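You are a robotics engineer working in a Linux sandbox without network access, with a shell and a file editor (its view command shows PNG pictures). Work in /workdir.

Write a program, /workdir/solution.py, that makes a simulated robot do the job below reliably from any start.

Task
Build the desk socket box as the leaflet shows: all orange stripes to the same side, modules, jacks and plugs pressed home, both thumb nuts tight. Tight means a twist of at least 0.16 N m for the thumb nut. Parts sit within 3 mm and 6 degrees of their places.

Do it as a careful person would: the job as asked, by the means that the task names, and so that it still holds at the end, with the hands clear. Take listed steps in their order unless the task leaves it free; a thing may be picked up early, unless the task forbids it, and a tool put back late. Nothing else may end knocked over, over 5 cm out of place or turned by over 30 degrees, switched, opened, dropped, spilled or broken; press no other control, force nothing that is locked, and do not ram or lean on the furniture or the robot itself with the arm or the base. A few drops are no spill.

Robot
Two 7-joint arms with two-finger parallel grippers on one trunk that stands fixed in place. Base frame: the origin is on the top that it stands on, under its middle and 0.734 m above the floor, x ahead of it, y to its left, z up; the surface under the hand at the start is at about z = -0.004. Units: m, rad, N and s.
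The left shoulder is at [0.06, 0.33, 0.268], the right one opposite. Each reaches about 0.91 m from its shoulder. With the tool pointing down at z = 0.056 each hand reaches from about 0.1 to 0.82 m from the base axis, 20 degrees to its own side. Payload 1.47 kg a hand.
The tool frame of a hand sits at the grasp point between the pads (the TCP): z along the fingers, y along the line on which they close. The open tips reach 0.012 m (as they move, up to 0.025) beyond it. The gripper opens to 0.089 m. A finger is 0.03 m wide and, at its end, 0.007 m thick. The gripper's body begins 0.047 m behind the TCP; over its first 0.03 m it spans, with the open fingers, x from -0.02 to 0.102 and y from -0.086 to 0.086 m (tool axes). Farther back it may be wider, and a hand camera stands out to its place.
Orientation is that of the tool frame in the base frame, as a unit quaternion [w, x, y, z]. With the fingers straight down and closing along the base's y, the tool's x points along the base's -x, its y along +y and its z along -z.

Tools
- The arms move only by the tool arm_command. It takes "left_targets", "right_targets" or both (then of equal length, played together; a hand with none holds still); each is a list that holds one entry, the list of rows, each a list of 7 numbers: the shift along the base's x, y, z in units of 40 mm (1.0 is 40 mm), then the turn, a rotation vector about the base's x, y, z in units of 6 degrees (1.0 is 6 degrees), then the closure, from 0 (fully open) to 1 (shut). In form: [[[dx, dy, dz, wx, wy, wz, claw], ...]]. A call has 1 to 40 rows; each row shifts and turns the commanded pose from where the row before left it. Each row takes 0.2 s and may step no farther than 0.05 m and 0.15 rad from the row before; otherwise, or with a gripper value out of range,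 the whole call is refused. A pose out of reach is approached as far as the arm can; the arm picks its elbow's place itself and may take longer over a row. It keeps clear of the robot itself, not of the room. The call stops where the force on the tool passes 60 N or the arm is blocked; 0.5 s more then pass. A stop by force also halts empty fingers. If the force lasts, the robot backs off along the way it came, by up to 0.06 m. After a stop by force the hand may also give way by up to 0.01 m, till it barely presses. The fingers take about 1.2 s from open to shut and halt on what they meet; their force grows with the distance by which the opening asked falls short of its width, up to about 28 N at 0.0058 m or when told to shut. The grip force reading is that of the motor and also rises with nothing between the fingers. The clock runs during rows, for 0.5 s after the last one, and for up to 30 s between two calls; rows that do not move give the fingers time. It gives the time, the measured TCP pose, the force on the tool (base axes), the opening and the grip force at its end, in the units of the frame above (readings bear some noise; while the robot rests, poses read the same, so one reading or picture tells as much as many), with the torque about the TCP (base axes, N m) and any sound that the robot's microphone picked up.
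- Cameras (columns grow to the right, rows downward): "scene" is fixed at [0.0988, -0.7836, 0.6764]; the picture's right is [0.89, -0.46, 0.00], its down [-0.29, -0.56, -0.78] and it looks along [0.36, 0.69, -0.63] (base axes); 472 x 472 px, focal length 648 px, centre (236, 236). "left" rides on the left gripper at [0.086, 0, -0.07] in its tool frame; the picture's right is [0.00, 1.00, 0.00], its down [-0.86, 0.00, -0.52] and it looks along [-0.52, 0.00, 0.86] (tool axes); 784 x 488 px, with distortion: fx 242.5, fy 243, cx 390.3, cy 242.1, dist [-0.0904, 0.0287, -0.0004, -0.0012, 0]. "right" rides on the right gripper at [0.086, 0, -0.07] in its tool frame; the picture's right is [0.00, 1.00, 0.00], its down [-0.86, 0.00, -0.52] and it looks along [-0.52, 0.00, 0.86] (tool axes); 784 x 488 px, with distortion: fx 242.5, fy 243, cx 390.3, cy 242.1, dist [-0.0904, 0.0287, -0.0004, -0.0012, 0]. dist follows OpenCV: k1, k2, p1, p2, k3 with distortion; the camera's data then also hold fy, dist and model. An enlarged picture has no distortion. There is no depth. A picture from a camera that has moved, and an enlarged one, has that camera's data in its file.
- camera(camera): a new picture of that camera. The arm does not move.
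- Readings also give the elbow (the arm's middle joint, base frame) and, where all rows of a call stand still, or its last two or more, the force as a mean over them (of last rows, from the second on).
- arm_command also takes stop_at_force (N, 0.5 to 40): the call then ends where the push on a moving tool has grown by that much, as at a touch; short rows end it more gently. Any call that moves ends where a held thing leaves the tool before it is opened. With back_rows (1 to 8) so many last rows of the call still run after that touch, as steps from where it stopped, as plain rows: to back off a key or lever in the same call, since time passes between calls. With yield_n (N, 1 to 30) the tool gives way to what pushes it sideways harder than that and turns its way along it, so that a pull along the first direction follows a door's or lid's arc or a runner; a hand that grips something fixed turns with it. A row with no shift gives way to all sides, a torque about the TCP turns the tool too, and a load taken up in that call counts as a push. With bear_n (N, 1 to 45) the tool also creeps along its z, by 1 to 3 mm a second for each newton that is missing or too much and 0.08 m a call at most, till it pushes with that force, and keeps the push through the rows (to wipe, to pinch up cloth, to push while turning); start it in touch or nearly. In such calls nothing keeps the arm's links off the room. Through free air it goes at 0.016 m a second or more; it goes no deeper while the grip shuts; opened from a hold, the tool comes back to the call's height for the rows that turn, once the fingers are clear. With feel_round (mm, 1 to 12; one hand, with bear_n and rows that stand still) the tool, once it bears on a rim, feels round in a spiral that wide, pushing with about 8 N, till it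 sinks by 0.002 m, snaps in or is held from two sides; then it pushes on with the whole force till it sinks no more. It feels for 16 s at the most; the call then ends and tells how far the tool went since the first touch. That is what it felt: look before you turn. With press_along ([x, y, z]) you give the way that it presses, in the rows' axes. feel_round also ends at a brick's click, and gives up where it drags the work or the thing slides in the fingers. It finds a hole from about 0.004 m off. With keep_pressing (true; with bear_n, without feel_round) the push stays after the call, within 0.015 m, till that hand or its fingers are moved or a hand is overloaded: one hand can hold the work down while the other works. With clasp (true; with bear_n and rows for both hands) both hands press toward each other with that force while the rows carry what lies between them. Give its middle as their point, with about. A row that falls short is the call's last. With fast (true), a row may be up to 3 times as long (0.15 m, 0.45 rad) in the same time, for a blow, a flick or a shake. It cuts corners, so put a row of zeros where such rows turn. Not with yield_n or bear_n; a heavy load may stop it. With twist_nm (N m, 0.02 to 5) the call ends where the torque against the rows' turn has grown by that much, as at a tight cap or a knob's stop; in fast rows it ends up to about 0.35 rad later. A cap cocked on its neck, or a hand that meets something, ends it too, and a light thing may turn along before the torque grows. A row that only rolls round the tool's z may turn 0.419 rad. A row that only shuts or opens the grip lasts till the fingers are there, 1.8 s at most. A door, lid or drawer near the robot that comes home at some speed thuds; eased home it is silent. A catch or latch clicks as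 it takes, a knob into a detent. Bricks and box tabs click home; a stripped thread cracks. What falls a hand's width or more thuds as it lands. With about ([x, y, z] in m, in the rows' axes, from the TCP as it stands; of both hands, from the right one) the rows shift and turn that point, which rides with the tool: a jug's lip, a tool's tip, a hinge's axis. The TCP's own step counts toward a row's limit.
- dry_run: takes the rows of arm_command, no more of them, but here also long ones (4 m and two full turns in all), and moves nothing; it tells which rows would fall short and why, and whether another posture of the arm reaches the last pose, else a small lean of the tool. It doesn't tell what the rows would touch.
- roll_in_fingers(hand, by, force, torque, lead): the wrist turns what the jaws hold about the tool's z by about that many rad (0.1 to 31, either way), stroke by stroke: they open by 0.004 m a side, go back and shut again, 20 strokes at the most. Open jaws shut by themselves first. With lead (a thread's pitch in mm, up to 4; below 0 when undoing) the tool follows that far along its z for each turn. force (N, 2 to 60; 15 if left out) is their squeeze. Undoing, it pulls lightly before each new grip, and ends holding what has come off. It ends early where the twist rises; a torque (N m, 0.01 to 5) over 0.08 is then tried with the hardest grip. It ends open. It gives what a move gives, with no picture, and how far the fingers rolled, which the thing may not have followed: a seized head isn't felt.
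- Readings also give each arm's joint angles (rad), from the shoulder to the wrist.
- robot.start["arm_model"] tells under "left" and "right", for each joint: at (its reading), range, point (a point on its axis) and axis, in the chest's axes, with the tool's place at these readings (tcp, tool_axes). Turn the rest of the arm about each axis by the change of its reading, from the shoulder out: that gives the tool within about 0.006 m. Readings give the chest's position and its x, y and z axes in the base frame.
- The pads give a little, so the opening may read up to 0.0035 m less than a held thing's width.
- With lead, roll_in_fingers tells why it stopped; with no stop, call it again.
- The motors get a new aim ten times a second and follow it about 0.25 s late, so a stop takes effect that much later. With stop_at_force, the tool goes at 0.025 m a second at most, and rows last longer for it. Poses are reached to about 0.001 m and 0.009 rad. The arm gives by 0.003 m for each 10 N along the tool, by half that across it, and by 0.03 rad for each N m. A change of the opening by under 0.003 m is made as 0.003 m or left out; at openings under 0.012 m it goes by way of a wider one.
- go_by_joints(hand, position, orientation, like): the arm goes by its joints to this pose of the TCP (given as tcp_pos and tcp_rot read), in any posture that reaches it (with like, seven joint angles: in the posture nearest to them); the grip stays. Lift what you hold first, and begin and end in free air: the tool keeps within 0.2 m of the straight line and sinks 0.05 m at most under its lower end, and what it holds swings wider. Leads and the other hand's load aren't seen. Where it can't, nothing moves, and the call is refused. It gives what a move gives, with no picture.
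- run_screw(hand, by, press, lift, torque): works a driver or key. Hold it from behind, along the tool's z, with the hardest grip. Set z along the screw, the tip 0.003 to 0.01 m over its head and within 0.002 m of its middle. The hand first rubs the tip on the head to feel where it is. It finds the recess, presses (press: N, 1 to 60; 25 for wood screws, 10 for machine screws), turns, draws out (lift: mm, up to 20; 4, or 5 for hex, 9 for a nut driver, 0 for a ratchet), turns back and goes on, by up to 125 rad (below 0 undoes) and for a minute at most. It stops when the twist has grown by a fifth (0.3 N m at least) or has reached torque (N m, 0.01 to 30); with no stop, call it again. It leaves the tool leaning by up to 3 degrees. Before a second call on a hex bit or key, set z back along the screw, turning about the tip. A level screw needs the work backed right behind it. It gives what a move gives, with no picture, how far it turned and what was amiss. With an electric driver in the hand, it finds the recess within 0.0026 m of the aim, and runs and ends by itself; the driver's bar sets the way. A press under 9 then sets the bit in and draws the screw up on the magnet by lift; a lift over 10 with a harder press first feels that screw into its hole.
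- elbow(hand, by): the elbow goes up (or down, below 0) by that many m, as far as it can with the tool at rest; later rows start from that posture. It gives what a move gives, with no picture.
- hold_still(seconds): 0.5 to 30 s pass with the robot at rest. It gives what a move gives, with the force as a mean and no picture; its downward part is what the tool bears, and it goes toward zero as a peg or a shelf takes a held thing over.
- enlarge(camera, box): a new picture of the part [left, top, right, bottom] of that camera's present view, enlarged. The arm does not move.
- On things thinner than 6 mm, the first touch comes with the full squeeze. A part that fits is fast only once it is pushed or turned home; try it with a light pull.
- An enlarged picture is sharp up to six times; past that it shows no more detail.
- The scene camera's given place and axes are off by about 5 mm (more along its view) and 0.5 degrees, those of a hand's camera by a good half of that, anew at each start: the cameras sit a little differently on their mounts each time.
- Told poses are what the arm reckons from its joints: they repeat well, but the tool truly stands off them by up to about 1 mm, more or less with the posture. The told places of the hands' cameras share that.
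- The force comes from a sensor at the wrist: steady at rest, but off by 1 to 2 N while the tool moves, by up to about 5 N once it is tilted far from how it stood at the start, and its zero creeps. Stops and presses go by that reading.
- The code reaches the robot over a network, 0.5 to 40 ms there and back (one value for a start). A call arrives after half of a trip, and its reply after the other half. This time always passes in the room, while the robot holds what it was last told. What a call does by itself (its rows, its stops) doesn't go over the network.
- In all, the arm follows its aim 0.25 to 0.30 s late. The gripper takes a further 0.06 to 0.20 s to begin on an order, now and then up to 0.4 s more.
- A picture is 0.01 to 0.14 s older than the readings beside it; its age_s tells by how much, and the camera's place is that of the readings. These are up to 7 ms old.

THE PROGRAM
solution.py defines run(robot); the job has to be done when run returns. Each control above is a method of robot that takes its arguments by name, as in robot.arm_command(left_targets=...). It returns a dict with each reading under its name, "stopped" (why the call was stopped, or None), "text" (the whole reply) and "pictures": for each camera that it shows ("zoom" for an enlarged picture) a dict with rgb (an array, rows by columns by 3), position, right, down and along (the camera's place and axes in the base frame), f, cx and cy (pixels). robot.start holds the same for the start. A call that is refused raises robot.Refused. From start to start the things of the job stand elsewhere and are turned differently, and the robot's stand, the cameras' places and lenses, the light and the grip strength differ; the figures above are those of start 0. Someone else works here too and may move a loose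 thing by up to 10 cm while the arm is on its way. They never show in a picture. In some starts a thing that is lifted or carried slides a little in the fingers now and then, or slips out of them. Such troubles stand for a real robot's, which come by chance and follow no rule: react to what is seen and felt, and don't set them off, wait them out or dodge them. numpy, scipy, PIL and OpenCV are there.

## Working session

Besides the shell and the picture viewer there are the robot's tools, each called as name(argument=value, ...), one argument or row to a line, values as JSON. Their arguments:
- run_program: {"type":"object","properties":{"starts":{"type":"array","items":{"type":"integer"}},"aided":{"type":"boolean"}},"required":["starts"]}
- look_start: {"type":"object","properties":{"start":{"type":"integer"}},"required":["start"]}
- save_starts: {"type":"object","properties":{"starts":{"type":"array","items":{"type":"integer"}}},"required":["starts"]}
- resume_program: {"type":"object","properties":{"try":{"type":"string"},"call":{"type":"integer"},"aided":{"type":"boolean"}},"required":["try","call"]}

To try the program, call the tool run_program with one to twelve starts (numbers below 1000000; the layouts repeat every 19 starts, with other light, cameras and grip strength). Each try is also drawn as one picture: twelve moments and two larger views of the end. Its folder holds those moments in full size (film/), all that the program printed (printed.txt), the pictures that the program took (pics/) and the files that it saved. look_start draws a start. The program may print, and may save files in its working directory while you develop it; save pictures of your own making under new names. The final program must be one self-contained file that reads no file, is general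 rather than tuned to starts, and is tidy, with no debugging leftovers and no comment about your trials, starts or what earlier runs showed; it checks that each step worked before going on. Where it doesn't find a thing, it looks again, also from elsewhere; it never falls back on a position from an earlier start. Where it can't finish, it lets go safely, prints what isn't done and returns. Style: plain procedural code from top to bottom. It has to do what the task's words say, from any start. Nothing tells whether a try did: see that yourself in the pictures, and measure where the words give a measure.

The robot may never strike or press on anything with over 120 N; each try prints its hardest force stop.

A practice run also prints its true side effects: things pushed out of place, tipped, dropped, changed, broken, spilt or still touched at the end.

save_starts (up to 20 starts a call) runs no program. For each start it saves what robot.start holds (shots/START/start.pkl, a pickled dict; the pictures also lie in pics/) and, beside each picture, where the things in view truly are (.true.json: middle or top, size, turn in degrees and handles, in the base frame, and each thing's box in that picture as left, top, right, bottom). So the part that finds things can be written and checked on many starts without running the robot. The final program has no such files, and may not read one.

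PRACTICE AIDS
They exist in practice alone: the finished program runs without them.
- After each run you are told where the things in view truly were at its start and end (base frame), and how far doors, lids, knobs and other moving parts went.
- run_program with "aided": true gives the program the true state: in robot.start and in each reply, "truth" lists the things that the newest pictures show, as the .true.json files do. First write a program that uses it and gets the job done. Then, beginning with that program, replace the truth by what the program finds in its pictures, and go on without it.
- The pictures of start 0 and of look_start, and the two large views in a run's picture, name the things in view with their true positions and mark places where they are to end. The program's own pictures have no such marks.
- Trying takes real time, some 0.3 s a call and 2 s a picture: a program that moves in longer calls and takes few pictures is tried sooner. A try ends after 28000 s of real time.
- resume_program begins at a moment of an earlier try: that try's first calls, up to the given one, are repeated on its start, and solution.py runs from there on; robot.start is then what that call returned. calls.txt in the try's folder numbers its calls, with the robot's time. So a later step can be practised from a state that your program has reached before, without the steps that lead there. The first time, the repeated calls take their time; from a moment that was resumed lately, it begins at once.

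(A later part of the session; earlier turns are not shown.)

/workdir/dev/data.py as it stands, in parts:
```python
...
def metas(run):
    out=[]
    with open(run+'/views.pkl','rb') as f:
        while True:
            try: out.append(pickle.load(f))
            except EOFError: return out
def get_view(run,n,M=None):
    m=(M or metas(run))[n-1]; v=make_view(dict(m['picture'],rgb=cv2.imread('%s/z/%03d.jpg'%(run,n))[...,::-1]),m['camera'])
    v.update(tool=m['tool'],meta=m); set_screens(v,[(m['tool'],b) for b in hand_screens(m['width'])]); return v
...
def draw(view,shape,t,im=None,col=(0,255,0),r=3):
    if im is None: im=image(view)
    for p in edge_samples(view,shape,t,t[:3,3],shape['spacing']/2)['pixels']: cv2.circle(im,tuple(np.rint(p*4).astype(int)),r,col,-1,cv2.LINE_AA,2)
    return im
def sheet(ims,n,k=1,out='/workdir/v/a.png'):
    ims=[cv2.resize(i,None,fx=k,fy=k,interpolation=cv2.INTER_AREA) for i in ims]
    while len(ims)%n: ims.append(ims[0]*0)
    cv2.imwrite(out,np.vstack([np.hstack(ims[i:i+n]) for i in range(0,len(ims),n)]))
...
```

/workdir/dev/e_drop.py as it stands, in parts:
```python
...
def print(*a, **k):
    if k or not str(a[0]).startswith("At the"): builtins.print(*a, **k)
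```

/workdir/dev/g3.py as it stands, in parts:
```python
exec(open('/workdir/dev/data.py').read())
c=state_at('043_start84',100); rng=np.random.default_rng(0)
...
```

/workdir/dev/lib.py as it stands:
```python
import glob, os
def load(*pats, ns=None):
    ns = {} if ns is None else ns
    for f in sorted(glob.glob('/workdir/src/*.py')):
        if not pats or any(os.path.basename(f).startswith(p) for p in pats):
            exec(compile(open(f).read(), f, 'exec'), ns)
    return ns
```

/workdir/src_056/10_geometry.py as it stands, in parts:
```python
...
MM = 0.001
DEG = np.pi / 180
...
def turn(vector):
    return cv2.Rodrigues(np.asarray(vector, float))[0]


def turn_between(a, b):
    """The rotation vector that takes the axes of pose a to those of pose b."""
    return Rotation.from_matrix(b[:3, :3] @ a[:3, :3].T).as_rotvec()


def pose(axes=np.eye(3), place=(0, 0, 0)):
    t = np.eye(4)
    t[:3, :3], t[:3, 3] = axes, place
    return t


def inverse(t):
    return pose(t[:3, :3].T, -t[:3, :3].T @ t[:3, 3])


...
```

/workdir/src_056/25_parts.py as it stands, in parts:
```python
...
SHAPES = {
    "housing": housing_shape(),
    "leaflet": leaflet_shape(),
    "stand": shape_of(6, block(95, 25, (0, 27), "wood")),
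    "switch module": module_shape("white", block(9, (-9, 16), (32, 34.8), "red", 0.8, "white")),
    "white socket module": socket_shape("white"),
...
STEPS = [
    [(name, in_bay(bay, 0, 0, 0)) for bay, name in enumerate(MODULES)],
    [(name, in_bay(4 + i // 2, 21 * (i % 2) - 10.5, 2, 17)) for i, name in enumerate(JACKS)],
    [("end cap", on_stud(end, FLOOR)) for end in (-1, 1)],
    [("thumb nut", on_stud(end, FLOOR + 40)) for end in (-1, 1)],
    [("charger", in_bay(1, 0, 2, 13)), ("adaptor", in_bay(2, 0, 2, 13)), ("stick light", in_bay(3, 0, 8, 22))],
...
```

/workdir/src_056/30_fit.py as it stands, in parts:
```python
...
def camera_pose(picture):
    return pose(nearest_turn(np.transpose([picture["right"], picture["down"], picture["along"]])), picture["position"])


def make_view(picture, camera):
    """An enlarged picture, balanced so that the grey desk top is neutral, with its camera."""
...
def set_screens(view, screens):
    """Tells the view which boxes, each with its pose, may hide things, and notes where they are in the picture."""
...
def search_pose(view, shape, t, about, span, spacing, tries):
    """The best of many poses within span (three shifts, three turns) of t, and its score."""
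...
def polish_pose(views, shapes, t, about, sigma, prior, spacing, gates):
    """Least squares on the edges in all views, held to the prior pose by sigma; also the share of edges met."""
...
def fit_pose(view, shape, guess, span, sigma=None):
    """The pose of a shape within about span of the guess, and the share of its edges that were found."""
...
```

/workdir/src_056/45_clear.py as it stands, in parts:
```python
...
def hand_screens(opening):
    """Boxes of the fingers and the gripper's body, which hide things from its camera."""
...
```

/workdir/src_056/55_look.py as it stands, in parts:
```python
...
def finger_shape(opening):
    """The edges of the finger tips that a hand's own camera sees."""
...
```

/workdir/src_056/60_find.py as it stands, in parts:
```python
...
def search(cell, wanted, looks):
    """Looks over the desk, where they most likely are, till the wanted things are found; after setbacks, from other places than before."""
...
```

```bash
cd /workdir && cat > dev/h167.py <<'EOF'
exec(open('/workdir/dev/data.py').read())
import json
run='/workdir/runs/056_start167'
calls=[int(l.split()[0]) for l in open(run+'/calls.txt') if 'enlarge' in l]
files=sorted(glob.glob(run+'/pics/*_zoom.png'),key=lambda f:int(os.path.basename(f).split('_')[0]))
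def pic(c):
    f=files[calls.index(c)]; j=json.load(open(f[:-3]+'json')); j['rgb']=cv2.imread(f)[...,::-1]; return j
M=metas('/workdir/runs/057_start167'); told=M[0]['told']
views=[];shapes=[]
for c,w in zip((3,5,7),(.027,.058,.085)):
    v=make_view(pic(c),told); set_screens(v,[]) if False else None; views.append(v); shapes.append(finger_shape(w))
t,o=np.eye(4),np.zeros(3)
for span in ((5,5,5,0,0,0),(2,2,2,10,10,10)): t,_=search_pose(views[1],shapes[1],t,o,np.array(span)*MM,2*MM,4000)
t,share=polish_pose(views,shapes,t,o,np.array([4,4,4,8,8,8])*MM,np.eye(4),2*MM,np.array([1,.7,.5,.3,.2])*MM)
print(t[:3,3]/MM,turn_between(np.eye(4),t)/DEG,share)
cam=inverse(t)@told
ims=[]
H=pose(turn(Z*102*DEG),(0.355,-0.03,-0.006))
for r in ('057','058','060'):
    v=get_view('/workdir/runs/%s_start167'%r,1); v['camera']=v['tool']@cam
    h,s=fit_pose(v,dict(SHAPES['housing'],spacing=2*MM),H,(5*MM,5*MM,4*MM,0,0,1.5*DEG),(.02,.02,.01,.003,.003,.1))
    seat=STEPS[0][0][1]
    m,s2=fit_pose(v,SHAPES['switch module'],h@seat,(0,0,5*MM,0,0,0),(.2*MM,.2*MM,.01,.003,.003,.003))
    print(r,v['tool'][:3,3],h[:3,3],s,(inverse(h@seat)@m)[:3,3]/MM,s2)
    im=draw(v,SHAPES['housing'],h); draw(v,SHAPES['switch module'],m,im,(255,0,255)); ims.append(im)
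sheet(ims[:2],2)
EOF
python3 dev/h167.py
```

```text
[-2.747 -0.104  2.766] [-0.148  0.096 -0.121] 0.9694595634780285
057 [ 0.382 -0.147  0.075] [ 0.356 -0.03  -0.003] 0.8640074306663863 [-0.016 -0.06   0.052] 0.7519575623368642
058 [ 0.383 -0.148  0.08 ] [ 0.356 -0.029 -0.003] 0.8740752745555866 [-0.008  0.123  0.281] 0.7268736090790008
060 [ 0.382 -0.147  0.075] [ 0.356 -0.03  -0.003] 0.9408430264227929 [ 0.022 -0.045  0.034] 0.7777335263954365
```

View /workdir/v/a.png

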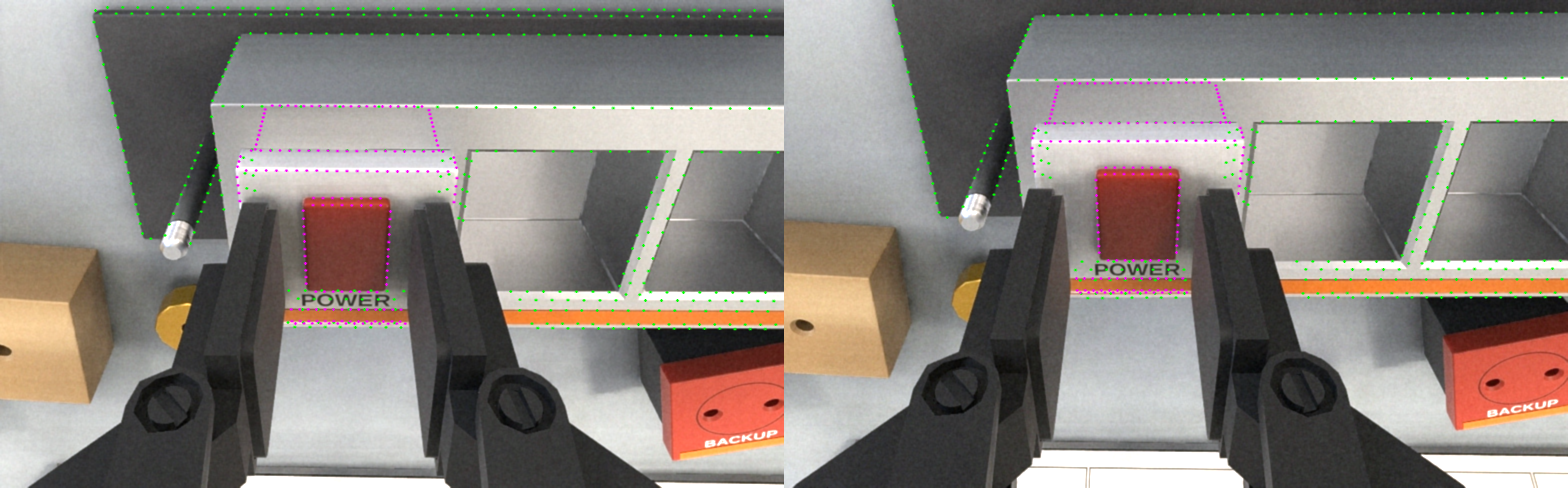

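```bash
cd /workdir && cat >> dev/h167.py <<'EOF'
for c in calls[:40]:
    if c<17: continue
    p=pic(c); P=camera_pose(p)
    print(c,p.get('camera'),np.round(P[:3,3],3),end=' ')
    v=make_view(p,P@inverse(told)@cam); set_screens(v,[(P@inverse(told),b) for b in hand_screens(.085)])
    try:
        h,s=fit_pose(v,SHAPES['housing'],H,(8*MM,8*MM,4*MM,0,0,1.5*DEG),(.02,.02,.01,.003,.003,.1))
        print(h[:3,3]/MM if s>.5 else '',round(s,2))
    except Exception as e: print(e)
print(pic(3).keys())
EOF
python3 dev/h167.py
```

```text
[-2.747 -0.104  2.766] [-0.148  0.096 -0.121] 0.9694595634780285
057 [ 0.382 -0.147  0.075] [ 0.356 -0.03  -0.003] 0.8640074306663863 [-0.016 -0.06   0.052] 0.7519575623368642
058 [ 0.383 -0.148  0.08 ] [ 0.356 -0.029 -0.003] 0.8740752745555866 [-0.008  0.123  0.281] 0.7268736090790008
060 [ 0.382 -0.147  0.075] [ 0.356 -0.03  -0.003] 0.9408430264227929 [ 0.022 -0.045  0.034] 0.7777335263954365
18 None [ 0.418 -0.016  0.517] [350.58  -31.187  -3.61 ] 0.88
20 None [ 0.418 -0.     0.516] [350.429 -30.873  -3.969] 0.89
23 None [ 0.29  -0.01   0.326] [350.951 -31.522  -4.839] 0.86
25 None [ 0.287 -0.033  0.325] [351.595 -32.675  -4.461] 0.88
28 None [ 0.152 -0.168  0.358] [352.314 -32.753  -5.24 ] 0.88
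32 None [0.337 0.239 0.358] [356.836 -30.45   -5.657] 0.91
35 None [ 0.455 -0.124  0.358] [354.807 -30.068  -3.904] 0.91
40 None [ 0.589 -0.38   0.358] [355.327 -23.111  -4.925] 0.94
43 None [ 0.296 -0.664  0.359] [362.74  -26.722  -3.823] 0.82
46 None [0.392 0.538 0.358]  0.0
50 None [0.041 0.108 0.358] [355.338 -29.324  -5.467] 0.86
56 None [ 0.684 -0.241  0.358] [352.314 -23.75   -6.157] 0.91
61 None [0.516 0.485 0.135]  0.0
65 None [0.542 0.524 0.358]  0.0
68 None [0.375 0.344 0.136]  0.0
69 None [0.375 0.344 0.136]  0.0
73 None [0.373 0.342 0.161]  0.0
77 None [ 0.295 -0.165  0.171]  0.5
78 None [ 0.295 -0.165  0.171]  0.22
80 None [ 0.299 -0.166  0.17 ] [354.948 -29.188  -3.083] 0.52
81 None [ 0.299 -0.166  0.171]  0.48
113 None [ 0.307 -0.071  0.324] [358.519 -33.203  -4.031] 0.85
115 None [ 0.311 -0.076  0.326] [358.784 -33.641  -3.835] 0.86
117 None [ 0.379 -0.064  0.244] [358.991 -33.555  -4.096] 0.95
118 None [ 0.379 -0.064  0.245] [358.89  -33.631  -3.498] 0.97
120 None [ 0.399 -0.052  0.359] [358.904 -33.314  -3.724] 0.91
125 None [ 0.219 -0.127  0.361] [355.153 -32.374  -5.015] 0.83
130 None [0.341 0.338 0.36 ]  0.0
134 None [ 0.393 -0.623  0.36 ]  0.0
139 None [0.084 0.054 0.359] [359.254 -33.281  -5.999] 0.9
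143 None [0.542 0.672 0.36 ]  0.0
147 None [ 0.242 -0.162  0.346] [358.305 -32.923  -4.166] 0.79
149 None [ 0.353 -0.02   0.345] [358.202 -33.994  -4.026] 0.82
152 None [ 0.535 -0.087  0.345] [358.058 -33.842  -4.075] 0.89
dict_keys(['position', 'right', 'down', 'along', 'f', 'cx', 'cy', 'age_s', 'rgb'])
```

```bash
cd /workdir && python3 - <<'EOF'
import glob,re,numpy as np
for f in sorted(glob.glob('runs/0[345]*_start*/log.txt')):
    if f.split('/')[1][:3] not in ('037','042','043','046','050','055'): continue
    L=open(f).read().split('\n'); out=[]; last=None; dz=[]
    for l in L:
        if 'press touch' in l: last=float(re.findall(r'\[([^\]]*)\]',l)[0].split()[2])
        if 'seat seen' in l: dz.append(float(re.findall(r'\[([^\]]*)\]',l)[0].split()[2]))
        if 'STATE done' in l and last is not None: out.append(last); last=None
    print(f.split('/')[1][:3],f.split('/')[1][9:].rjust(3),' '.join('%4.1f'%v for v in out),'| dz %.1f..%.1f'%(min(dz),max(dz)))
EOF
sed -n 95,191p src/30_fit.py
```

```text
037  63  1.1  0.1  0.5  0.6  0.6  0.8  0.7  0.5  0.7  0.9  0.2  0.3  0.5 | dz -0.5..0.5
037  64  0.2 -0.2  0.5  0.3 -0.0  0.2  0.1 -0.3 -0.0  0.5  0.7  0.2  0.3 | dz -0.7..1.4
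037  65  0.8  0.5  0.4  0.4  0.7  0.4  0.8  0.1  0.6  0.5  0.2  0.5  0.6 | dz -0.5..0.9
037  66  1.4  0.5  1.6  1.2  0.4  0.5  0.4  1.0  0.2  0.8  1.2  0.1  1.2 | dz -0.6..1.1
037  67  1.1  0.8  1.4  1.1  0.0  0.2 -0.1  0.5  0.3  0.5  0.3  0.8  1.6 | dz -0.7..0.5
037  68  1.6  0.8  1.2  0.9  1.2  0.7  0.5  1.4  2.0  0.8  0.4  0.4  1.3 | dz -0.4..0.7
037  71  1.4  0.3  0.1  0.6  1.0  1.0  0.4  0.4 -0.1  0.3  0.8  0.2  0.8 | dz -0.4..1.0
037  73  0.9  0.4  0.1  0.3  0.4  0.4  0.3 -0.3  0.3  0.3  0.1  0.3  1.1 | dz -0.5..0.9
037  74  0.8  0.8  0.3  0.3  0.0  0.3 -0.0 -0.1  1.1 -0.2 -0.4  1.3  0.8 | dz -0.8..1.2
037  75  0.7  0.5  0.2  0.3  0.2  0.6  0.7  0.5  0.7  0.2  1.1  0.7  0.4 | dz -0.1..0.9
037  76  0.7  0.0  0.8  0.4  0.4  0.5  0.6  0.5  0.4  0.6  0.4  0.3  0.3 | dz -0.2..1.1
037  79  1.0  0.1  0.7  0.6  0.8  1.2  0.9  0.8  0.2 -0.1 -0.0  0.7 -0.0 | dz -0.5..1.1
042  46  1.0  0.5  0.7  1.0  0.3  0.3  0.8  0.2  0.7  0.7 -0.3  0.5  0.3 | dz -0.7..1.0
042  48  1.6  1.6  2.0  2.0  0.9  1.6  1.0  0.3  0.9  0.4  1.2  0.7  1.6 | dz -0.4..1.5
042  55  0.9  0.9  0.7  0.5  0.5  0.7  0.3  0.4  0.4  0.8  0.8  0.5  2.1 | dz -1.4..0.7
042  56  1.0  0.5  0.2  0.8  0.6  0.5  0.1  0.3  0.4  1.2  0.0  0.3  0.4 | dz -0.7..0.7
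042  69  1.2  0.4  0.9  0.8  0.8  0.7  0.9  0.5  0.6  0.9  0.6  1.0  1.5 | dz -1.3..0.6
042  70  0.6  0.5  0.0  0.3  0.1  0.3  0.3 -0.4  0.3 -0.2  0.7  0.5  0.3 | dz -0.8..0.3
042  72  1.5  1.5  1.5  1.5  1.1  0.3  0.3  1.0  0.5  0.1  0.5 -0.4  0.2 | dz -1.1..1.0
042  77  1.9  0.4  1.2  0.2  1.0  0.3  0.1  0.1  0.2  1.2  0.7  1.0  0.3 | dz -0.3..1.3
042  78  1.2  0.6  0.8  0.2 -0.0  0.7  1.4  1.7  0.1  0.4  0.1  0.4  0.4 | dz -0.2..1.0
042  80  0.8  0.7  0.9  0.9  0.8  0.8  1.0  0.6  1.0  0.7  0.6  1.2  1.5 | dz -0.7..1.1
042  81  0.6  0.5  0.6  0.4  0.7  0.7  0.5  0.6  0.8  0.4  0.8  0.7  1.6 | dz -0.4..0.8
042  90  1.1  0.6  0.3  0.3  0.3  0.6  0.3  0.1  0.2  0.1  0.4  0.7  0.3 | dz -0.2..0.8
043  82  0.9  0.3  0.5  0.4  0.2  0.3 -0.2  0.6  0.3 -0.3  0.8  0.8  0.8 | dz -1.3..0.5
043  83  1.1  0.7  0.1  0.2  0.2  0.6  0.4  0.6  0.5  0.8 -0.4  0.8 -0.1 | dz -1.4..1.1
043  84  0.9  0.5  0.6  0.6 -0.1  0.1  0.5 -0.1  0.6  0.0  0.1  0.5  0.1 | dz -0.7..0.5
043  85  0.6  1.0  0.7  0.5  0.7  0.7  0.6  0.5  0.7  1.0  0.4  0.7  0.6 | dz -0.2..0.8
043  86  1.1  0.9  1.2  1.3  0.3  0.3 -0.2  0.2  0.0  0.9  0.3  0.8  1.4 | dz -0.3..1.1
043  87  1.3  1.0  2.7  0.3  2.0  0.8  0.1  0.5  0.7  0.4  0.3  0.4  0.7 | dz -0.2..2.1
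043  88  0.7  0.8  1.1  0.5  0.5  0.6  0.7  0.2  1.0  0.6  0.9  1.1  1.0 | dz -2.0..0.8
043  89  0.9  0.2  0.3  0.3  0.6 | dz -0.2..0.6
043  91  1.1  0.3  0.4  0.4  0.3  0.8  0.5  0.3  0.3  0.6  0.4  0.5  0.6 | dz -0.8..0.5
043  92  0.8  0.5  0.1  0.2  2.4  0.6  0.0 -0.0  0.6  0.1  0.4  1.0 -1.0 | dz -1.2..2.2
043  93  1.0  0.6  0.6  0.5  0.8  1.0  0.5  0.7  0.7  1.0  1.8  1.4  1.0 | dz -0.5..1.1
043  94  0.7  0.2  0.3  0.4  0.3  0.7  0.6  0.5  0.7  0.6 -0.3  0.4  1.0 | dz -1.1..0.9
046 111  0.6  0.1  0.0  0.2 -0.0  0.2  0.3 -0.2  0.6  0.5  0.8  0.3  1.0 | dz -0.6..0.7
046 112  0.8  0.6  0.7  0.7  0.8  0.9  0.5  0.7  0.7  0.6  0.5  0.6  0.4 | dz -0.2..0.7
046 113  0.3  0.2  0.6  0.6 -0.2  0.5 -0.1 -0.4  0.6 -0.1  0.0 -0.3  0.4 | dz -1.0..1.0
046 114  0.7  0.8  0.6  0.3  0.3  0.6  0.4  0.3  0.1  0.5  0.4  0.5  0.5 | dz -0.6..0.7
046 115  0.9  0.6  0.6  0.2  0.3  0.5  0.4  0.3  0.7  0.9  1.0  0.3  0.3 | dz -0.2..0.9
046 116 -0.1  0.0 -0.3  0.9  0.3  0.9  0.1  0.2  0.1  0.1  0.5  0.6  0.4 | dz -0.0..1.7
046 117  0.8  0.4 -0.3 -0.0  0.6 -0.1 -0.0  0.4  0.3  0.2  0.4  0.4  0.3 | dz -0.5..1.0
046 118  0.8  0.4  0.4  0.7  0.7  0.4  0.3  0.3  0.4  0.9  0.6  0.2  0.8 | dz -0.6..0.8
046 119  0.3  0.4  0.4  0.5  0.2 -0.2  0.3  0.5  0.1  0.1  0.2  0.3  0.5 | dz -0.3..0.8
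046 120  1.1  0.6  0.5  0.5  0.6  0.6  0.2  0.3  0.4  0.4 -0.1  0.2  0.3 | dz -0.5..1.1
046 121  0.6  0.6  0.8  0.2  0.6  1.3  1.2  0.7  0.8  0.8  1.3  0.8  0.4 | dz -0.2..0.9
046 129  1.0  0.5  0.3  0.6  0.5  0.2  0.3 -0.2  0.2  0.6  0.0  1.2  0.4 | dz -0.5..1.2
050 132  0.4  0.2  0.5  0.7  1.0  0.7 -0.1  0.5  0.3  1.1  0.3  0.5  0.5 | dz -0.2..0.8
050 136  0.5  0.1  0.4  0.5  0.3  0.9  0.8 -0.5  0.3  0.1 -0.2  0.4 -0.0 | dz -0.5..1.0
050 143  1.0  1.3  1.2  1.4  0.5  0.7  0.1 -0.0  0.2  0.6  0.9  1.0  0.8 | dz -0.3..1.3
050 144  1.3  0.3  1.4  0.7  0.2  0.3  0.4  0.4  0.3  0.2 -0.0  0.7  1.2 | dz -0.5..0.9
050 145  0.8  0.7  0.5  1.1  0.3  0.4  0.9  0.2  1.1  0.5  0.3  0.6  0.8 | dz -0.6..0.8
050 146  0.8  0.2  0.5  0.5  0.5  0.3  0.1  0.4  0.5  0.4  0.5 -0.1  0.2 | dz 0.2..1.4
050 147  0.8  0.2  0.3  0.4  0.0  0.5 -0.0  0.4 -0.0  0.0  0.4  0.8  0.5 | dz -0.4..0.5
050 148  0.7  1.3  0.8  0.6  0.6  0.7  0.2  0.4  0.4  0.4  1.0  0.3  0.9 | dz -0.5..1.1
050 149  0.7 -0.1 -0.2  0.2  0.4 -0.0  0.6  0.2 -0.1  0.6  0.7  0.6  0.1 | dz -0.4..0.8
050 150  1.3  0.6  0.6  0.7  1.0  0.8  0.6  0.9  0.8  0.9  0.1  0.7  0.5 | dz -0.9..0.7
050 151  0.4  0.1  0.7  1.0  0.1  0.9 -0.2  0.5  0.9  0.6  0.5 -0.0  0.8 | dz -0.9..2.0
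050 152  0.4  0.3  0.5  0.6 -0.0  0.3  0.5  0.1  0.3  0.3  0.5  0.5  0.3 | dz -0.2..0.5
055 154  0.5 -0.2 -0.1 -0.1 -0.0  0.7  0.3  0.6 -0.1  0.5  1.0 -0.0  0.4 | dz -0.9..0.9
055 155  0.6  0.1  0.2  0.1 -0.1  0.4  0.4  0.1 -0.0 -0.5  0.1  0.8  0.1 | dz -0.3..0.6
055 160  1.2  0.7  0.2  0.6  0.5  0.5  0.4 -0.0  0.6  0.1  0.1  0.8  0.6 | dz -0.8..0.7
055 164  0.5  0.5  0.6  0.2 -0.1 -0.1  0.0  0.2  0.2  0.3  0.6  0.5  0.4 | dz -0.3..0.8
    pixels = project(view, points)
    tangent = unit(project(view, points + 1e-4 * along) - pixels)
    normal = tangent[:, ::-1] * [-1, 1]
    rate = ((project(view, points + 1e-4 * side) - pixels) * normal).sum(1, keepdims=True) / 1e-4
    pull = side * np.abs(rate)
    return dict(pixels=pixels, tangent=tangent, normal=normal * np.sign(rate), scale=np.abs(rate[:, 0]),
                rates=np.hstack([pull, np.cross(points - about, pull)]), points=points, edge=k, at=s,
                contrast=e["contrast"][k] * ~crease[:, None], weight=e["weight"][k] * np.where(crease, 0.5, 1))


def edge_strength(view, samples, reach, step, spacing):
    """How much the picture looks like each edge, at steps along its normal; from 0 to 1."""
    level = int(np.clip(np.floor(np.log2(max(step, 1)) + 0.3), 0, 3))
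    offsets = np.arange(-reach - 1, reach + 2) * step
    width = np.minimum(samples["scale"] * spacing * 0.3, 6 * step)[:, None, None]
    line = samples["pixels"][:, None] + offsets[None, :, None] * samples["normal"][:, None]
    rgb = sum(colours_at(view, line + j * width * samples["tangent"][:, None], level) for j in (-1, 0, 1)) / 3
    light = cv2.blur(rgb.mean(2), (7, 1))[:, 1:-1, None] + 15
    slope = (rgb[:, :-2] - rgb[:, 2:]) / light
    signed, size = np.maximum((slope * samples["contrast"][:, None]).sum(2), 0), 0.7 * np.linalg.norm(slope, axis=2)
    strength = np.where(samples["contrast"].any(1)[:, None], np.sqrt(signed * np.maximum(signed, np.minimum(size, 4 * signed))), size)
    return strength / (strength + 0.15)


def search_pose(view, shape, t, about, span, spacing, tries):
    """The best of many poses within span (three shifts, three turns) of t, and its score."""
    samples = edge_samples(view, shape, t, about, spacing)
    if len(samples["pixels"]) < 6:
        return t, 0.0
    steps = SPREAD[:tries] * span
    moves = steps @ samples["rates"].T
    step = max(1.0, np.percentile(np.abs(moves[:50]), 80) / 5)
    reach = int(np.abs(moves).max() / step) + 2
    strength = edge_strength(view, samples, reach, step, spacing).astype(np.float32)
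    strength = cv2.GaussianBlur(strength, (5, 1), 0.8) - 0.5 * cv2.blur(strength, (13, 1))
    found = strength[np.arange(len(strength)), np.rint(moves / step).astype(int) + reach]
    scores = found @ samples["weight"] / samples["weight"].sum() - 0.01 * (SPREAD[:tries] ** 2).mean(1)
    best = int(np.argmax(scores))
    return nudged(t, steps[best], about), float(scores[best])


def edge_offsets(view, samples, gate, spacing):
    """How far, in pixels, the nearest fitting edge of the picture lies from each sample, and its strength."""
    gate = max(2.0, gate * np.median(samples["scale"]))
    reach = int(gate) + 2
    strength = edge_strength(view, samples, reach, 1.0, spacing)
    offsets = np.arange(1 - reach, reach)
    before, middle, after = strength[:, :-2], strength[:, 1:-1], strength[:, 2:]
    peaks = middle * ((middle >= before) & (middle > after)) * np.exp(-(offsets / gate) ** 2)
    i, j = np.arange(len(peaks)), peaks.argmax(1)
    a, b, c = (v[i, j] / (1.001 - v[i, j]) for v in (before, middle, after))
    return offsets[j] + np.clip(0.5 * (a - c) / np.minimum(a - 2 * b + c, -1e-6), -0.5, 0.5), middle[i, j] * (peaks[i, j] > 0)


def polish_pose(views, shapes, t, about, sigma, prior, spacing, gates):
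    """Least squares on the edges in all views, held to the prior pose by sigma; also the share of edges met."""
    share = 0.0
    for gate in gates:
        rates, offsets, weights, total = [], [], [], 0.0
        for view, shape in zip(views, shapes):
            samples = edge_samples(view, shape, t, apply(t, about), spacing)
            if len(samples["pixels"]) < 4:
                continue
            offset, strength = edge_offsets(view, samples, gate, spacing)
            noise = np.maximum(0.4 * gate * samples["scale"], 0.8)
            rates.append(samples["rates"] / noise[:, None])
            offsets.append(offset / noise)
            weights.append(samples["weight"] * np.clip((strength - 0.08) / 0.3, 0, 1))
            total += samples["weight"].sum()
        if not rates:
            return t, 0.0
        rates, offsets, weights = np.vstack(rates), np.concatenate(offsets), np.concatenate(weights)
        away = np.concatenate([apply(t, about) - apply(prior, about), turn_between(prior, t)])
        step = np.zeros(6)
        for _ in range(4):
            w = weights / (1 + (offsets - rates @ step) ** 2) ** 1.5
            step = np.linalg.solve(rates.T * w @ rates + np.diag(sigma ** -2.0), rates.T * w @ offsets - away / sigma ** 2)
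        share = float(weights @ (np.abs(offsets - rates @ step) < 1.6) / total)
        t = nudged(t, step, apply(t, about))
    return t, share


def fit_pose(view, shape, guess, span, sigma=None):
    """The pose of a shape within about span of the guess, and the share of its edges that were found."""
    span = np.asarray(span, float)
    sigma = np.maximum(span if sigma is None else np.asarray(sigma, float), 1e-5)
    t, about, spacing = guess, shape["middle"], shape["spacing"]
    pixel = np.linalg.norm(apply(t, about) - view["camera"][:3, 3]) / view["f"]
    while True:
        t, _ = search_pose(view, shape, t, apply(t, about), span, 1.5 * spacing, 2500)
        if span[:3].max() < max(1.6 * MM, 4 * pixel):
            break
        span = span * 0.4
    return polish_pose([view], [shape], t, about, sigma, guess, spacing, (0.7 * MM, 0.5 * MM, 0.35 * MM))


SPREAD = np.vstack([np.zeros(6), 2 * qmc.Halton(6, seed=0).random(4000) - 1])
```

```bash
cd /workdir && python3 - <<'EOF'
import glob,re,numpy as np
caps=[];multi=[]
for f in sorted(glob.glob('runs/0[345]*_start*/log.txt')):
    if f.split('/')[1][:3] not in ('037','042','043','046','050','055'): continue
    L=open(f).read().split('\n'); cur=None; seq=[]
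    for l in L:
        if '=====' in l: cur=l.split('=====')[1].strip(); seq=[]
        if cur=='end cap' and re.search(' (inserted|felt|pushed) ',l): seq.append(float(re.findall(r'\[([^\]]*)\]',l)[0].split()[2]))
        if cur!='end cap' and 'press touch' in l: seq.append(float(re.findall(r'\[([^\]]*)\]',l)[0].split()[2]))
        if cur!='end cap' and 'snap' in l: seq.append('S')
        if 'STATE done' in l or 'SETBACK' in l:
            if cur=='end cap' and seq: caps.append(seq)
            elif 'S' in seq and len([v for v in seq[seq.index('S'):] if v!='S'])>1 or seq and 'S' not in seq: print(f.split('/')[1],cur,seq)
            seq=[]
print(np.sort([s[-1] for s in caps])); print([s for s in caps if len(s)>1])
EOF
cat src/85_nuts.py
```

```text
037_start74 stick light ['S', 'S', 13.912, 'S', 0.812]
042_start48 purple jack ['S', 4.153, 0.853]
043_start86 stick light ['S', 1.461, 1.361]
043_start87 red socket module [3.865, 'S', 2.765, 2.565, 2.665]
043_start87 data module [2.951, 'S', 2.051, 1.951]
043_start88 switch module ['S', 1.621, 0.721]
043_start88 red socket module ['S', 1.541, 1.141]
043_start92 data module [3.374, 'S', 2.174, 2.374]
043_start93 charger [17.18, 'S', 2.08, 1.78]
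043_start93 stick light ['S', 1.656, 0.956]
046_start112 purple jack ['S', 2.644, 0.744]
046_start115 adaptor [-6.625]
046_start116 phone module ['S', 1.717, 0.917]
046_start118 phone module ['S', 1.258, 0.358]
046_start121 yellow jack ['S', 4.422, 1.222]
050_start132 switch module ['S', 1.438, 0.438]
050_start144 purple jack ['S', 2.77, 0.27]
050_start144 stick light ['S', 1.487, 1.187]
050_start148 yellow jack ['S', 2.437, 0.237]
050_start148 green jack ['S', 1.44, 0.44]
[-4.696e+00 -4.215e+00 -3.495e+00 -3.287e+00 -2.225e+00 -7.760e-01
 -6.500e-01 -6.480e-01 -5.660e-01 -4.070e-01 -4.030e-01 -3.300e-01
 -3.050e-01 -2.900e-01 -2.900e-01 -2.630e-01 -2.380e-01 -2.290e-01
 -1.980e-01 -1.940e-01 -1.820e-01 -1.160e-01 -9.000e-02 -9.000e-02
 -7.100e-02 -5.400e-02 -5.300e-02 -3.200e-02 -1.700e-02  4.000e-03
  2.000e-02  2.000e-02  4.200e-02  5.000e-02  7.100e-02  9.500e-02
  1.240e-01  1.310e-01  1.370e-01  1.370e-01  1.410e-01  1.580e-01
  1.610e-01  2.090e-01  2.540e-01  2.560e-01  2.610e-01  2.840e-01
  3.020e-01  3.180e-01  3.220e-01  3.230e-01  4.210e-01  4.310e-01
  4.390e-01  4.570e-01  4.750e-01  5.000e-01  5.390e-01  6.060e-01
  6.110e-01  6.200e-01  6.410e-01  6.560e-01  6.590e-01  6.690e-01
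  6.690e-01  6.760e-01  7.000e-01  7.100e-01  7.110e-01  7.280e-01
  7.350e-01  7.580e-01  7.750e-01  7.810e-01  7.980e-01  8.010e-01
  8.090e-01  8.140e-01  8.200e-01  8.250e-01  8.260e-01  8.310e-01
  8.330e-01  8.410e-01  8.500e-01  8.730e-01  8.790e-01  8.830e-01
  8.860e-01  9.130e-01  9.180e-01  9.190e-01  9.270e-01  9.310e-01
  9.450e-01  9.530e-01  9.540e-01  9.610e-01  9.730e-01  9.800e-01
  9.890e-01  1.007e+00  1.020e+00  1.021e+00  1.028e+00  1.031e+00
  1.032e+00  1.063e+00  1.063e+00  1.063e+00  1.066e+00  1.080e+00
  1.103e+00  1.149e+00  1.195e+00  1.195e+00  1.206e+00  1.221e+00
  1.257e+00  1.267e+00  1.275e+00  1.347e+00  1.412e+00  1.445e+00]
[[39.632, 39.602, -0.071], [40.644, 40.635, 0.735], [40.473, 40.473, 0.457], [39.804, 39.309, -4.215], [40.254, 40.282, -0.263], [41.282, 40.282, -0.648], [40.974, 40.926, 1.221], [39.989, 39.989, 40.004, -0.09], [40.076, 39.886, -0.182], [40.878, 40.889, 0.841], [40.184, 0.883], [39.999, 0.318], [41.025, 41.161, 1.028], [40.767, 40.902, 0.85], [39.863, 39.861, -0.053], [41.205, 41.118, 0.918], [40.918, 40.955, 1.08], [39.546, 39.219, -2.225], [39.39, 39.938, -0.238], [40.253, 40.071, -4.696], [40.637, 1.412], [40.777, 40.756, 0.711], [41.17, 40.914, 1.063], [39.706, 39.649, -0.33], [40.234, 40.211, 0.775], [47.637, 47.837, 0.954], [40.518, 40.018, -3.287], [41.585, 41.549, 1.347], [40.719, 0.539], [48.84, 48.762, 0.82], [40.532, 40.368, 0.5], [40.8, 40.108, 0.953], [39.889, 39.889, -0.194], [49.174, 49.043, 40.756, 1.063], [41.073, 41.06, 0.825], [40.877, 40.967, 0.676], [40.781, 39.981, 0.137], [40.456, 40.205, 0.284], [41.155, 41.093, 0.913], [40.084, 0.919], [41.069, 40.07, 0.7], [40.01, 40.035, 0.302], [40.708, 40.109, 0.042], [48.96, 48.859, 0.798], [40.189, 40.214, 0.161], [41.002, 40.19, 0.256], [41.006,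 40.529, 0.421], [39.738, 0.209], [40.41, 39.46, 0.131], [40.786, 40.701, 0.961], [41.007, 40.407, 0.879], [40.711, 40.711, 0.669], [40.825, 40.825, 0.71], [39.67, 39.716, -0.407], [49.266, 49.086, 0.945], [41.05, 41.002, 1.032], [40.821, 40.801, 0.931], [40.9, 40.879, 0.669], [40.047, 40.007, -0.229], [50.943, 43.024, 2.059, -3.495], [40.138, 40.195, 0.137], [40.569, 40.601, 40.675, 0.989], [39.931, 39.968, -0.032], [39.739, 39.746, 0.02], [41.307, 41.286, 1.066], [39.432, 39.443, -0.65], [40.37, 39.88, -0.054], [39.863, 39.791, 0.158], [40.706, 39.85, 0.826], [41.257, 40.847, 1.267], [41.172, 41.183, 1.206], [40.606, 40.516, 0.659], [40.887, 40.912, 1.195], [48.308, 40.227, 0.141], [40.198, 0.62], [41.078, 40.998, 0.656], [41.005, 40.59, -0.566], [40.162, 39.951, 0.322], [1.731, 1.031], [40.723, 40.69, 0.927], [41.177, 41.12, 0.973], [41.073, 41.128, 1.275], [40.038, 40.114, 0.254], [41.161, 41.172, 1.445], [40.907, 40.848, 0.781], [39.771, 0.071], [39.976, 39.268, -0.198], [41.035, 41.255, 0.809], [40.013, 0.833], [40.811, 40.811, 0.758], [39.664, 39.718, -0.29], [39.877, 39.834, -0.305], [40.304, 40.279, 0.439], [41.177, 40.547, 0.606], [40.502, 40.568, 0.475], [40.507, 40.507, 0.831], [39.488, 39.85, -0.017], [40.478, 0.431], [40.813, 40.814, 0.886], [39.982, 40.024, -0.09], [39.847, 39.897, 0.05], [39.506, 39.583, -0.776], [48.001, 0.801], [39.862, 39.862, -0.403], [40.532, 40.498, 1.103], [39.973, 39.917, -0.29], [39.949, 40.025, -0.116], [40.048, 40.086, 0.095], [47.956, 47.922, 40.44, 0.004]]
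# ---------------------------------------------------------------- the thumb nuts

NUT_GRIP = 4.5 * MM  # how far down a nut the finger tips take it
NUT_WIDTH, NUT_OPENING = 0.024, 0.031
SNUG, TIGHT, AMPLE = 0.13, 0.2, 0.26  # N m; a nut counts as tight with a reserve over the 0.16 asked for
LEAD = 1 * MM / (2 * np.pi)  # for each radian
START_TURN = 60 * DEG


def turning_pose(cell, seat, yaw, shift, height):
    """The tool on a nut at this height over its seat, shifted along the fingers' width."""
    level_of_tool = seat[:3, 3] + Z * (max(height, 0.5 * MM) + SHAPES["thumb nut"]["hi"][2] - NUT_GRIP + tip_of(NUT_WIDTH))
    return cell.housing.pose @ pose(turn(Z * yaw) @ DOWN, level_of_tool) @ pose(place=X * shift)


def longest_stroke(cell, nut, seat):
    """The arm, the shift and the yaws of the longest clockwise stroke in which the hand keeps off everything."""
    yaws, found = -np.arange(0, 360, 5) * DEG, []
    for shift in (0, -9 * MM, 9 * MM):
        tools = np.array([turning_pose(cell, seat, yaw, shift, 0) for yaw in yaws])
        grasps = Record(poses=tools, widths=np.full(len(yaws), NUT_WIDTH), groups=np.arange(len(yaws)))
        for arm, costs in zip(cell.arms, hold_costs(cell, nut, pose()[None], grasps, NUT_OPENING - NUT_WIDTH, 1 * MM)[0]):
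            for first, yaw in enumerate(yaws):
                free = np.roll(costs, -first)[:49]
                steps = (np.logical_and.accumulate(free < 3).sum() - 1) // 6 * 6
                found += [(steps - free[:steps + 1].mean() - 200 * abs(shift), arm, shift, yaw + yaws[:steps + 1])] * bool(steps > 0)
    if not found:
        raise Setback("there is no room to turn the nut")
    return max(found, key=lambda stroke: stroke[0])[1:]


def nut_height(cell, arm, nut, seat):
    """Sees how high the nut stands on its stud. Where the housing was seen a little off, the nut shows where the stud is."""
    view = look_at_seat(cell, arm, seat, nut)
    home = cell.housing.pose @ seat
    guesses = [home @ pose(turn(Z * yaw * DEG), Z * height * MM) for yaw in (0, 10, 20) for height in (1, 5)]
    for span, play in ((1 * MM, 0.2 * MM), (5 * MM, 2 * MM)):
        t, share = max((fit_pose(view, nut.shape, guess, (span, span, 3 * MM, 0, 0, 6 * DEG), (play, play, 0.01, 0, 0, 0.3)) for guess in guesses),
                       key=lambda fit: fit[1])
        log("nut seen", share, (inverse(home) @ t)[:3, 3] / MM, turn_between(home, t)[2] / DEG % 30)  # dev
        if share > 0.6:
            break
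    if share < 0.45:
        lose(nut)
        raise Setback("the nut isn't on its stud")
    move_housing(cell, shifted(cell.housing.pose, (t - home)[:3, 3] * (1, 1, 0)))
    nut.pose = t
    return t[2, 3] - home[2, 3]


def start_nut(cell, arm, seat):
    """Sets the held nut on its stud and turns it under a light push; tells whether it then stands a pull."""
    unloaded = arm.force
    glide(cell, arm, *[over_seat(cell, arm, seat, height) for height in (10 * MM, 2 * MM)], stride=1.3 * MM, stop_at_force=5)
    log("nut touch", (inverse(cell.housing.pose @ seat) @ arm.tool @ arm.in_hand)[:3, 3] / MM, arm.force - unloaded)  # dev
    if not 4.3 * MM < height_over(cell, arm, seat) < 10 * MM:
        view_of(cell, arm, around(arm.held.shape, arm.tool @ arm.in_hand, 20 * MM))  # dev
        return False
    axis = (arm.tool @ arm.in_hand)[:3, 3]
    glide(cell, arm, *[nudged(arm.tool, np.r_[0, 0, -3 * MM, 0, 0, -angle], axis) for angle in np.linspace(0, START_TURN, 8)], stride=1.6 * MM)
    nudge(cell, arm, Z * 6 * MM, 1.6 * MM)
    pull = unloaded[2] - arm.force[2]
    log("nut pull", pull, (inverse(cell.housing.pose @ seat) @ arm.tool @ arm.in_hand)[:3, 3] / MM)  # dev
    nudge(cell, arm, -Z * 3 * MM, 1.6 * MM)
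    return pull > 2


def grip_nut(cell, arm):
    set_opening(cell, arm, 0)
    if abs(arm.width - NUT_WIDTH) > 3 * MM:
        raise Setback("the fingers missed the nut")


def wrench(cell, arm, nut, sweep, bear):
    """Turns a snug nut on in small steps and never back, bearing down on it so that the housing stays put.
    Gives the angle turned and the greatest twist that the nut stood up to."""
    force, moment, housing, axis, greatest = arm.force, arm.moment, cell.housing.pose, nut.pose[:3, 3], 0.0
    grip_nut(cell, arm)
    poses = [nudged(arm.tool, np.r_[0, 0, 0, 0, 0, -angle], axis) for angle in np.arange(0, sweep + DEG, 3 * DEG)]
    nudge(cell, arm, -Z * bear, 2 * MM)
    for before, after in zip(poses, poses[1:]):
        command(cell, arm, rows_through(before, [after], arm.opening, 0.045))
        twist = (arm.moment - moment + np.cross(arm.tool[:3, 3] - axis, arm.force - force))[2]
        log("wrench", turn_between(poses[0], arm.tool)[2] / DEG, twist, arm.force - force, arm.width / MM, (arm.tool[:3, 3] - after[:3, 3]) / MM)  # dev
        if SNUG - 0.03 < twist < greatest + 0.02:
            look_at_seat(cell, arm, nut.seat, nut)
        greatest = max(greatest, twist)
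        if greatest > AMPLE or abs(turn_between(housing, cell.housing.pose)[2]) > 2 * DEG:
            break
    nudge(cell, arm, Z * bear, 2 * MM)
    return -turn_between(poses[0], arm.tool)[2], greatest


def tighten(cell, nut):
    """Screws a started nut down stroke by stroke till it is snug, and then wrenches it tight."""
    seat = nut.seat
    arm, shift, yaws = longest_stroke(cell, nut, seat)
    log("strokes", arm.hand, shift, yaws[[0, -1]] / DEG)  # dev
    reach(cell, arm, turning_pose(cell, seat, yaws[0], shift, 0.02), NUT_OPENING)
    height, snug, unseen, bear = 0.0, False, np.inf, 4 * MM
    for _ in range(int(12 * 2 * np.pi / np.ptp(yaws))):
        if unseen > 6 or snug:
            height, unseen = nut_height(cell, arm, nut, seat), 0.0
        angles = np.arange(0, np.ptp(yaws) + DEG, 7.5 * DEG)
        poses = [turning_pose(cell, seat, yaws[0] - angle, shift, height - LEAD * angle) for angle in angles]
        if off_by(arm.tool, poses[0]) > 1.5 * MM:
            glide(cell, arm, poses[0], stride=4 * MM, stop_at_force=6)
        if snug and height < 1.2 * MM:
            done, twist = wrench(cell, arm, nut, min(np.ptp(yaws), 45 * DEG), bear)
            nut.home, snug = twist > TIGHT, twist > SNUG
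            bear += 4 * MM * snug
        else:
            grip_nut(cell, arm)
            snug = bool(glide(cell, arm, *poses[1:], twist_nm=SNUG if height < 1.6 * MM else AMPLE)["stopped"])
            done = angles[np.argmin([off_by(arm.tool, t) for t in poses])]
            log("stroke", done / DEG, snug, height / MM, arm.force, arm.moment[2], arm.width / MM, DEV["reply"][arm.hand + "_grip_force"])  # dev
        height, unseen = height - LEAD * done, unseen + done
        set_opening(cell, arm, NUT_OPENING)
        if nut.home or bear > 13 * MM:
            break
        back = [turning_pose(cell, seat, yaws[0] - angle, shift, height) for angle in np.linspace(done, 0, int(done / 0.39) + 2)[1:]]
        command(cell, arm, rows_through(arm.tool, back, arm.opening, 0.045, 0.44), fast=True)
    log("tightened", nut.home, height / MM)  # dev
    rise(cell, arm, 0.03)
    if not nut.home:
        raise Setback("the nut isn't tight")
    look_at_seat(cell, arm, seat, nut)
```

```bash
cd /workdir && python3 - <<'EOF'
import glob,re,numpy as np
np.set_printoptions(precision=1,suppress=True,linewidth=200)
hs=[];tc=[];ins={}
for f in sorted(glob.glob('runs/0[345]*_start*/log.txt')):
    if f.split('/')[1][:3] not in ('042','043','046','050','055'): continue
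    last=None;cur=None;h=None
    for l in open(f):
        if '=====' in l: cur=l.split('=====')[1].strip()
        if 'nut seen' in l: last=float(re.findall(r'\[([^\]]*)\]',l)[0].split()[2])
        if ' wrench ' in l and last is not None: hs.append(last); last=None
        if 'nut touch' in l: tc.append(float(re.findall(r'\[([^\]]*)\]',l)[0].split()[2]))
        if re.search(' (inserted|felt|pushed) ',l): h=float(re.findall(r'\[([^\]]*)\]',l)[0].split()[2])
        if 'STATE placed' in l and h is not None: ins.setdefault(cur.split()[-1],[]).append(h); h=None
print(np.sort(hs)[[0,1,2,len(hs)//2,-6,-5,-4,-3,-2,-1]]); print(np.sort(tc)[[0,1,2,3,len(tc)//2,-6,-5,-4,-3,-2,-1]])
for k,v in ins.items(): print(k,np.sort(v)[[0,1,len(v)//2,-5,-4,-3,-2,-1]])
EOF
```

```text
[-1.1 -0.8 -0.8  0.1  0.3  0.3  0.3  0.4  0.7  0.7]
[ 1.8  2.5  5.6  5.7  6.7  9.3  9.4  9.7 18.4 18.4 18.7]
module [-0.1  0.4  5.4  6.4  6.5  6.5  6.6 13.6]
jack [-0.8 -0.8  5.6  9.9  9.9  9.9 10.  10. ]
cap [-3.5 -3.3  0.7  1.3  1.3  1.3  1.3  1.4]
charger [ 6.8  6.9  9.8 12.8 12.8 12.8 12.8 12.8]
adaptor [ 6.9  6.9  9.5 12.4 12.5 12.5 12.7 12.9]
light [-0.1  0.2  4.9  6.2  6.3  6.3  6.5  7. ]
```

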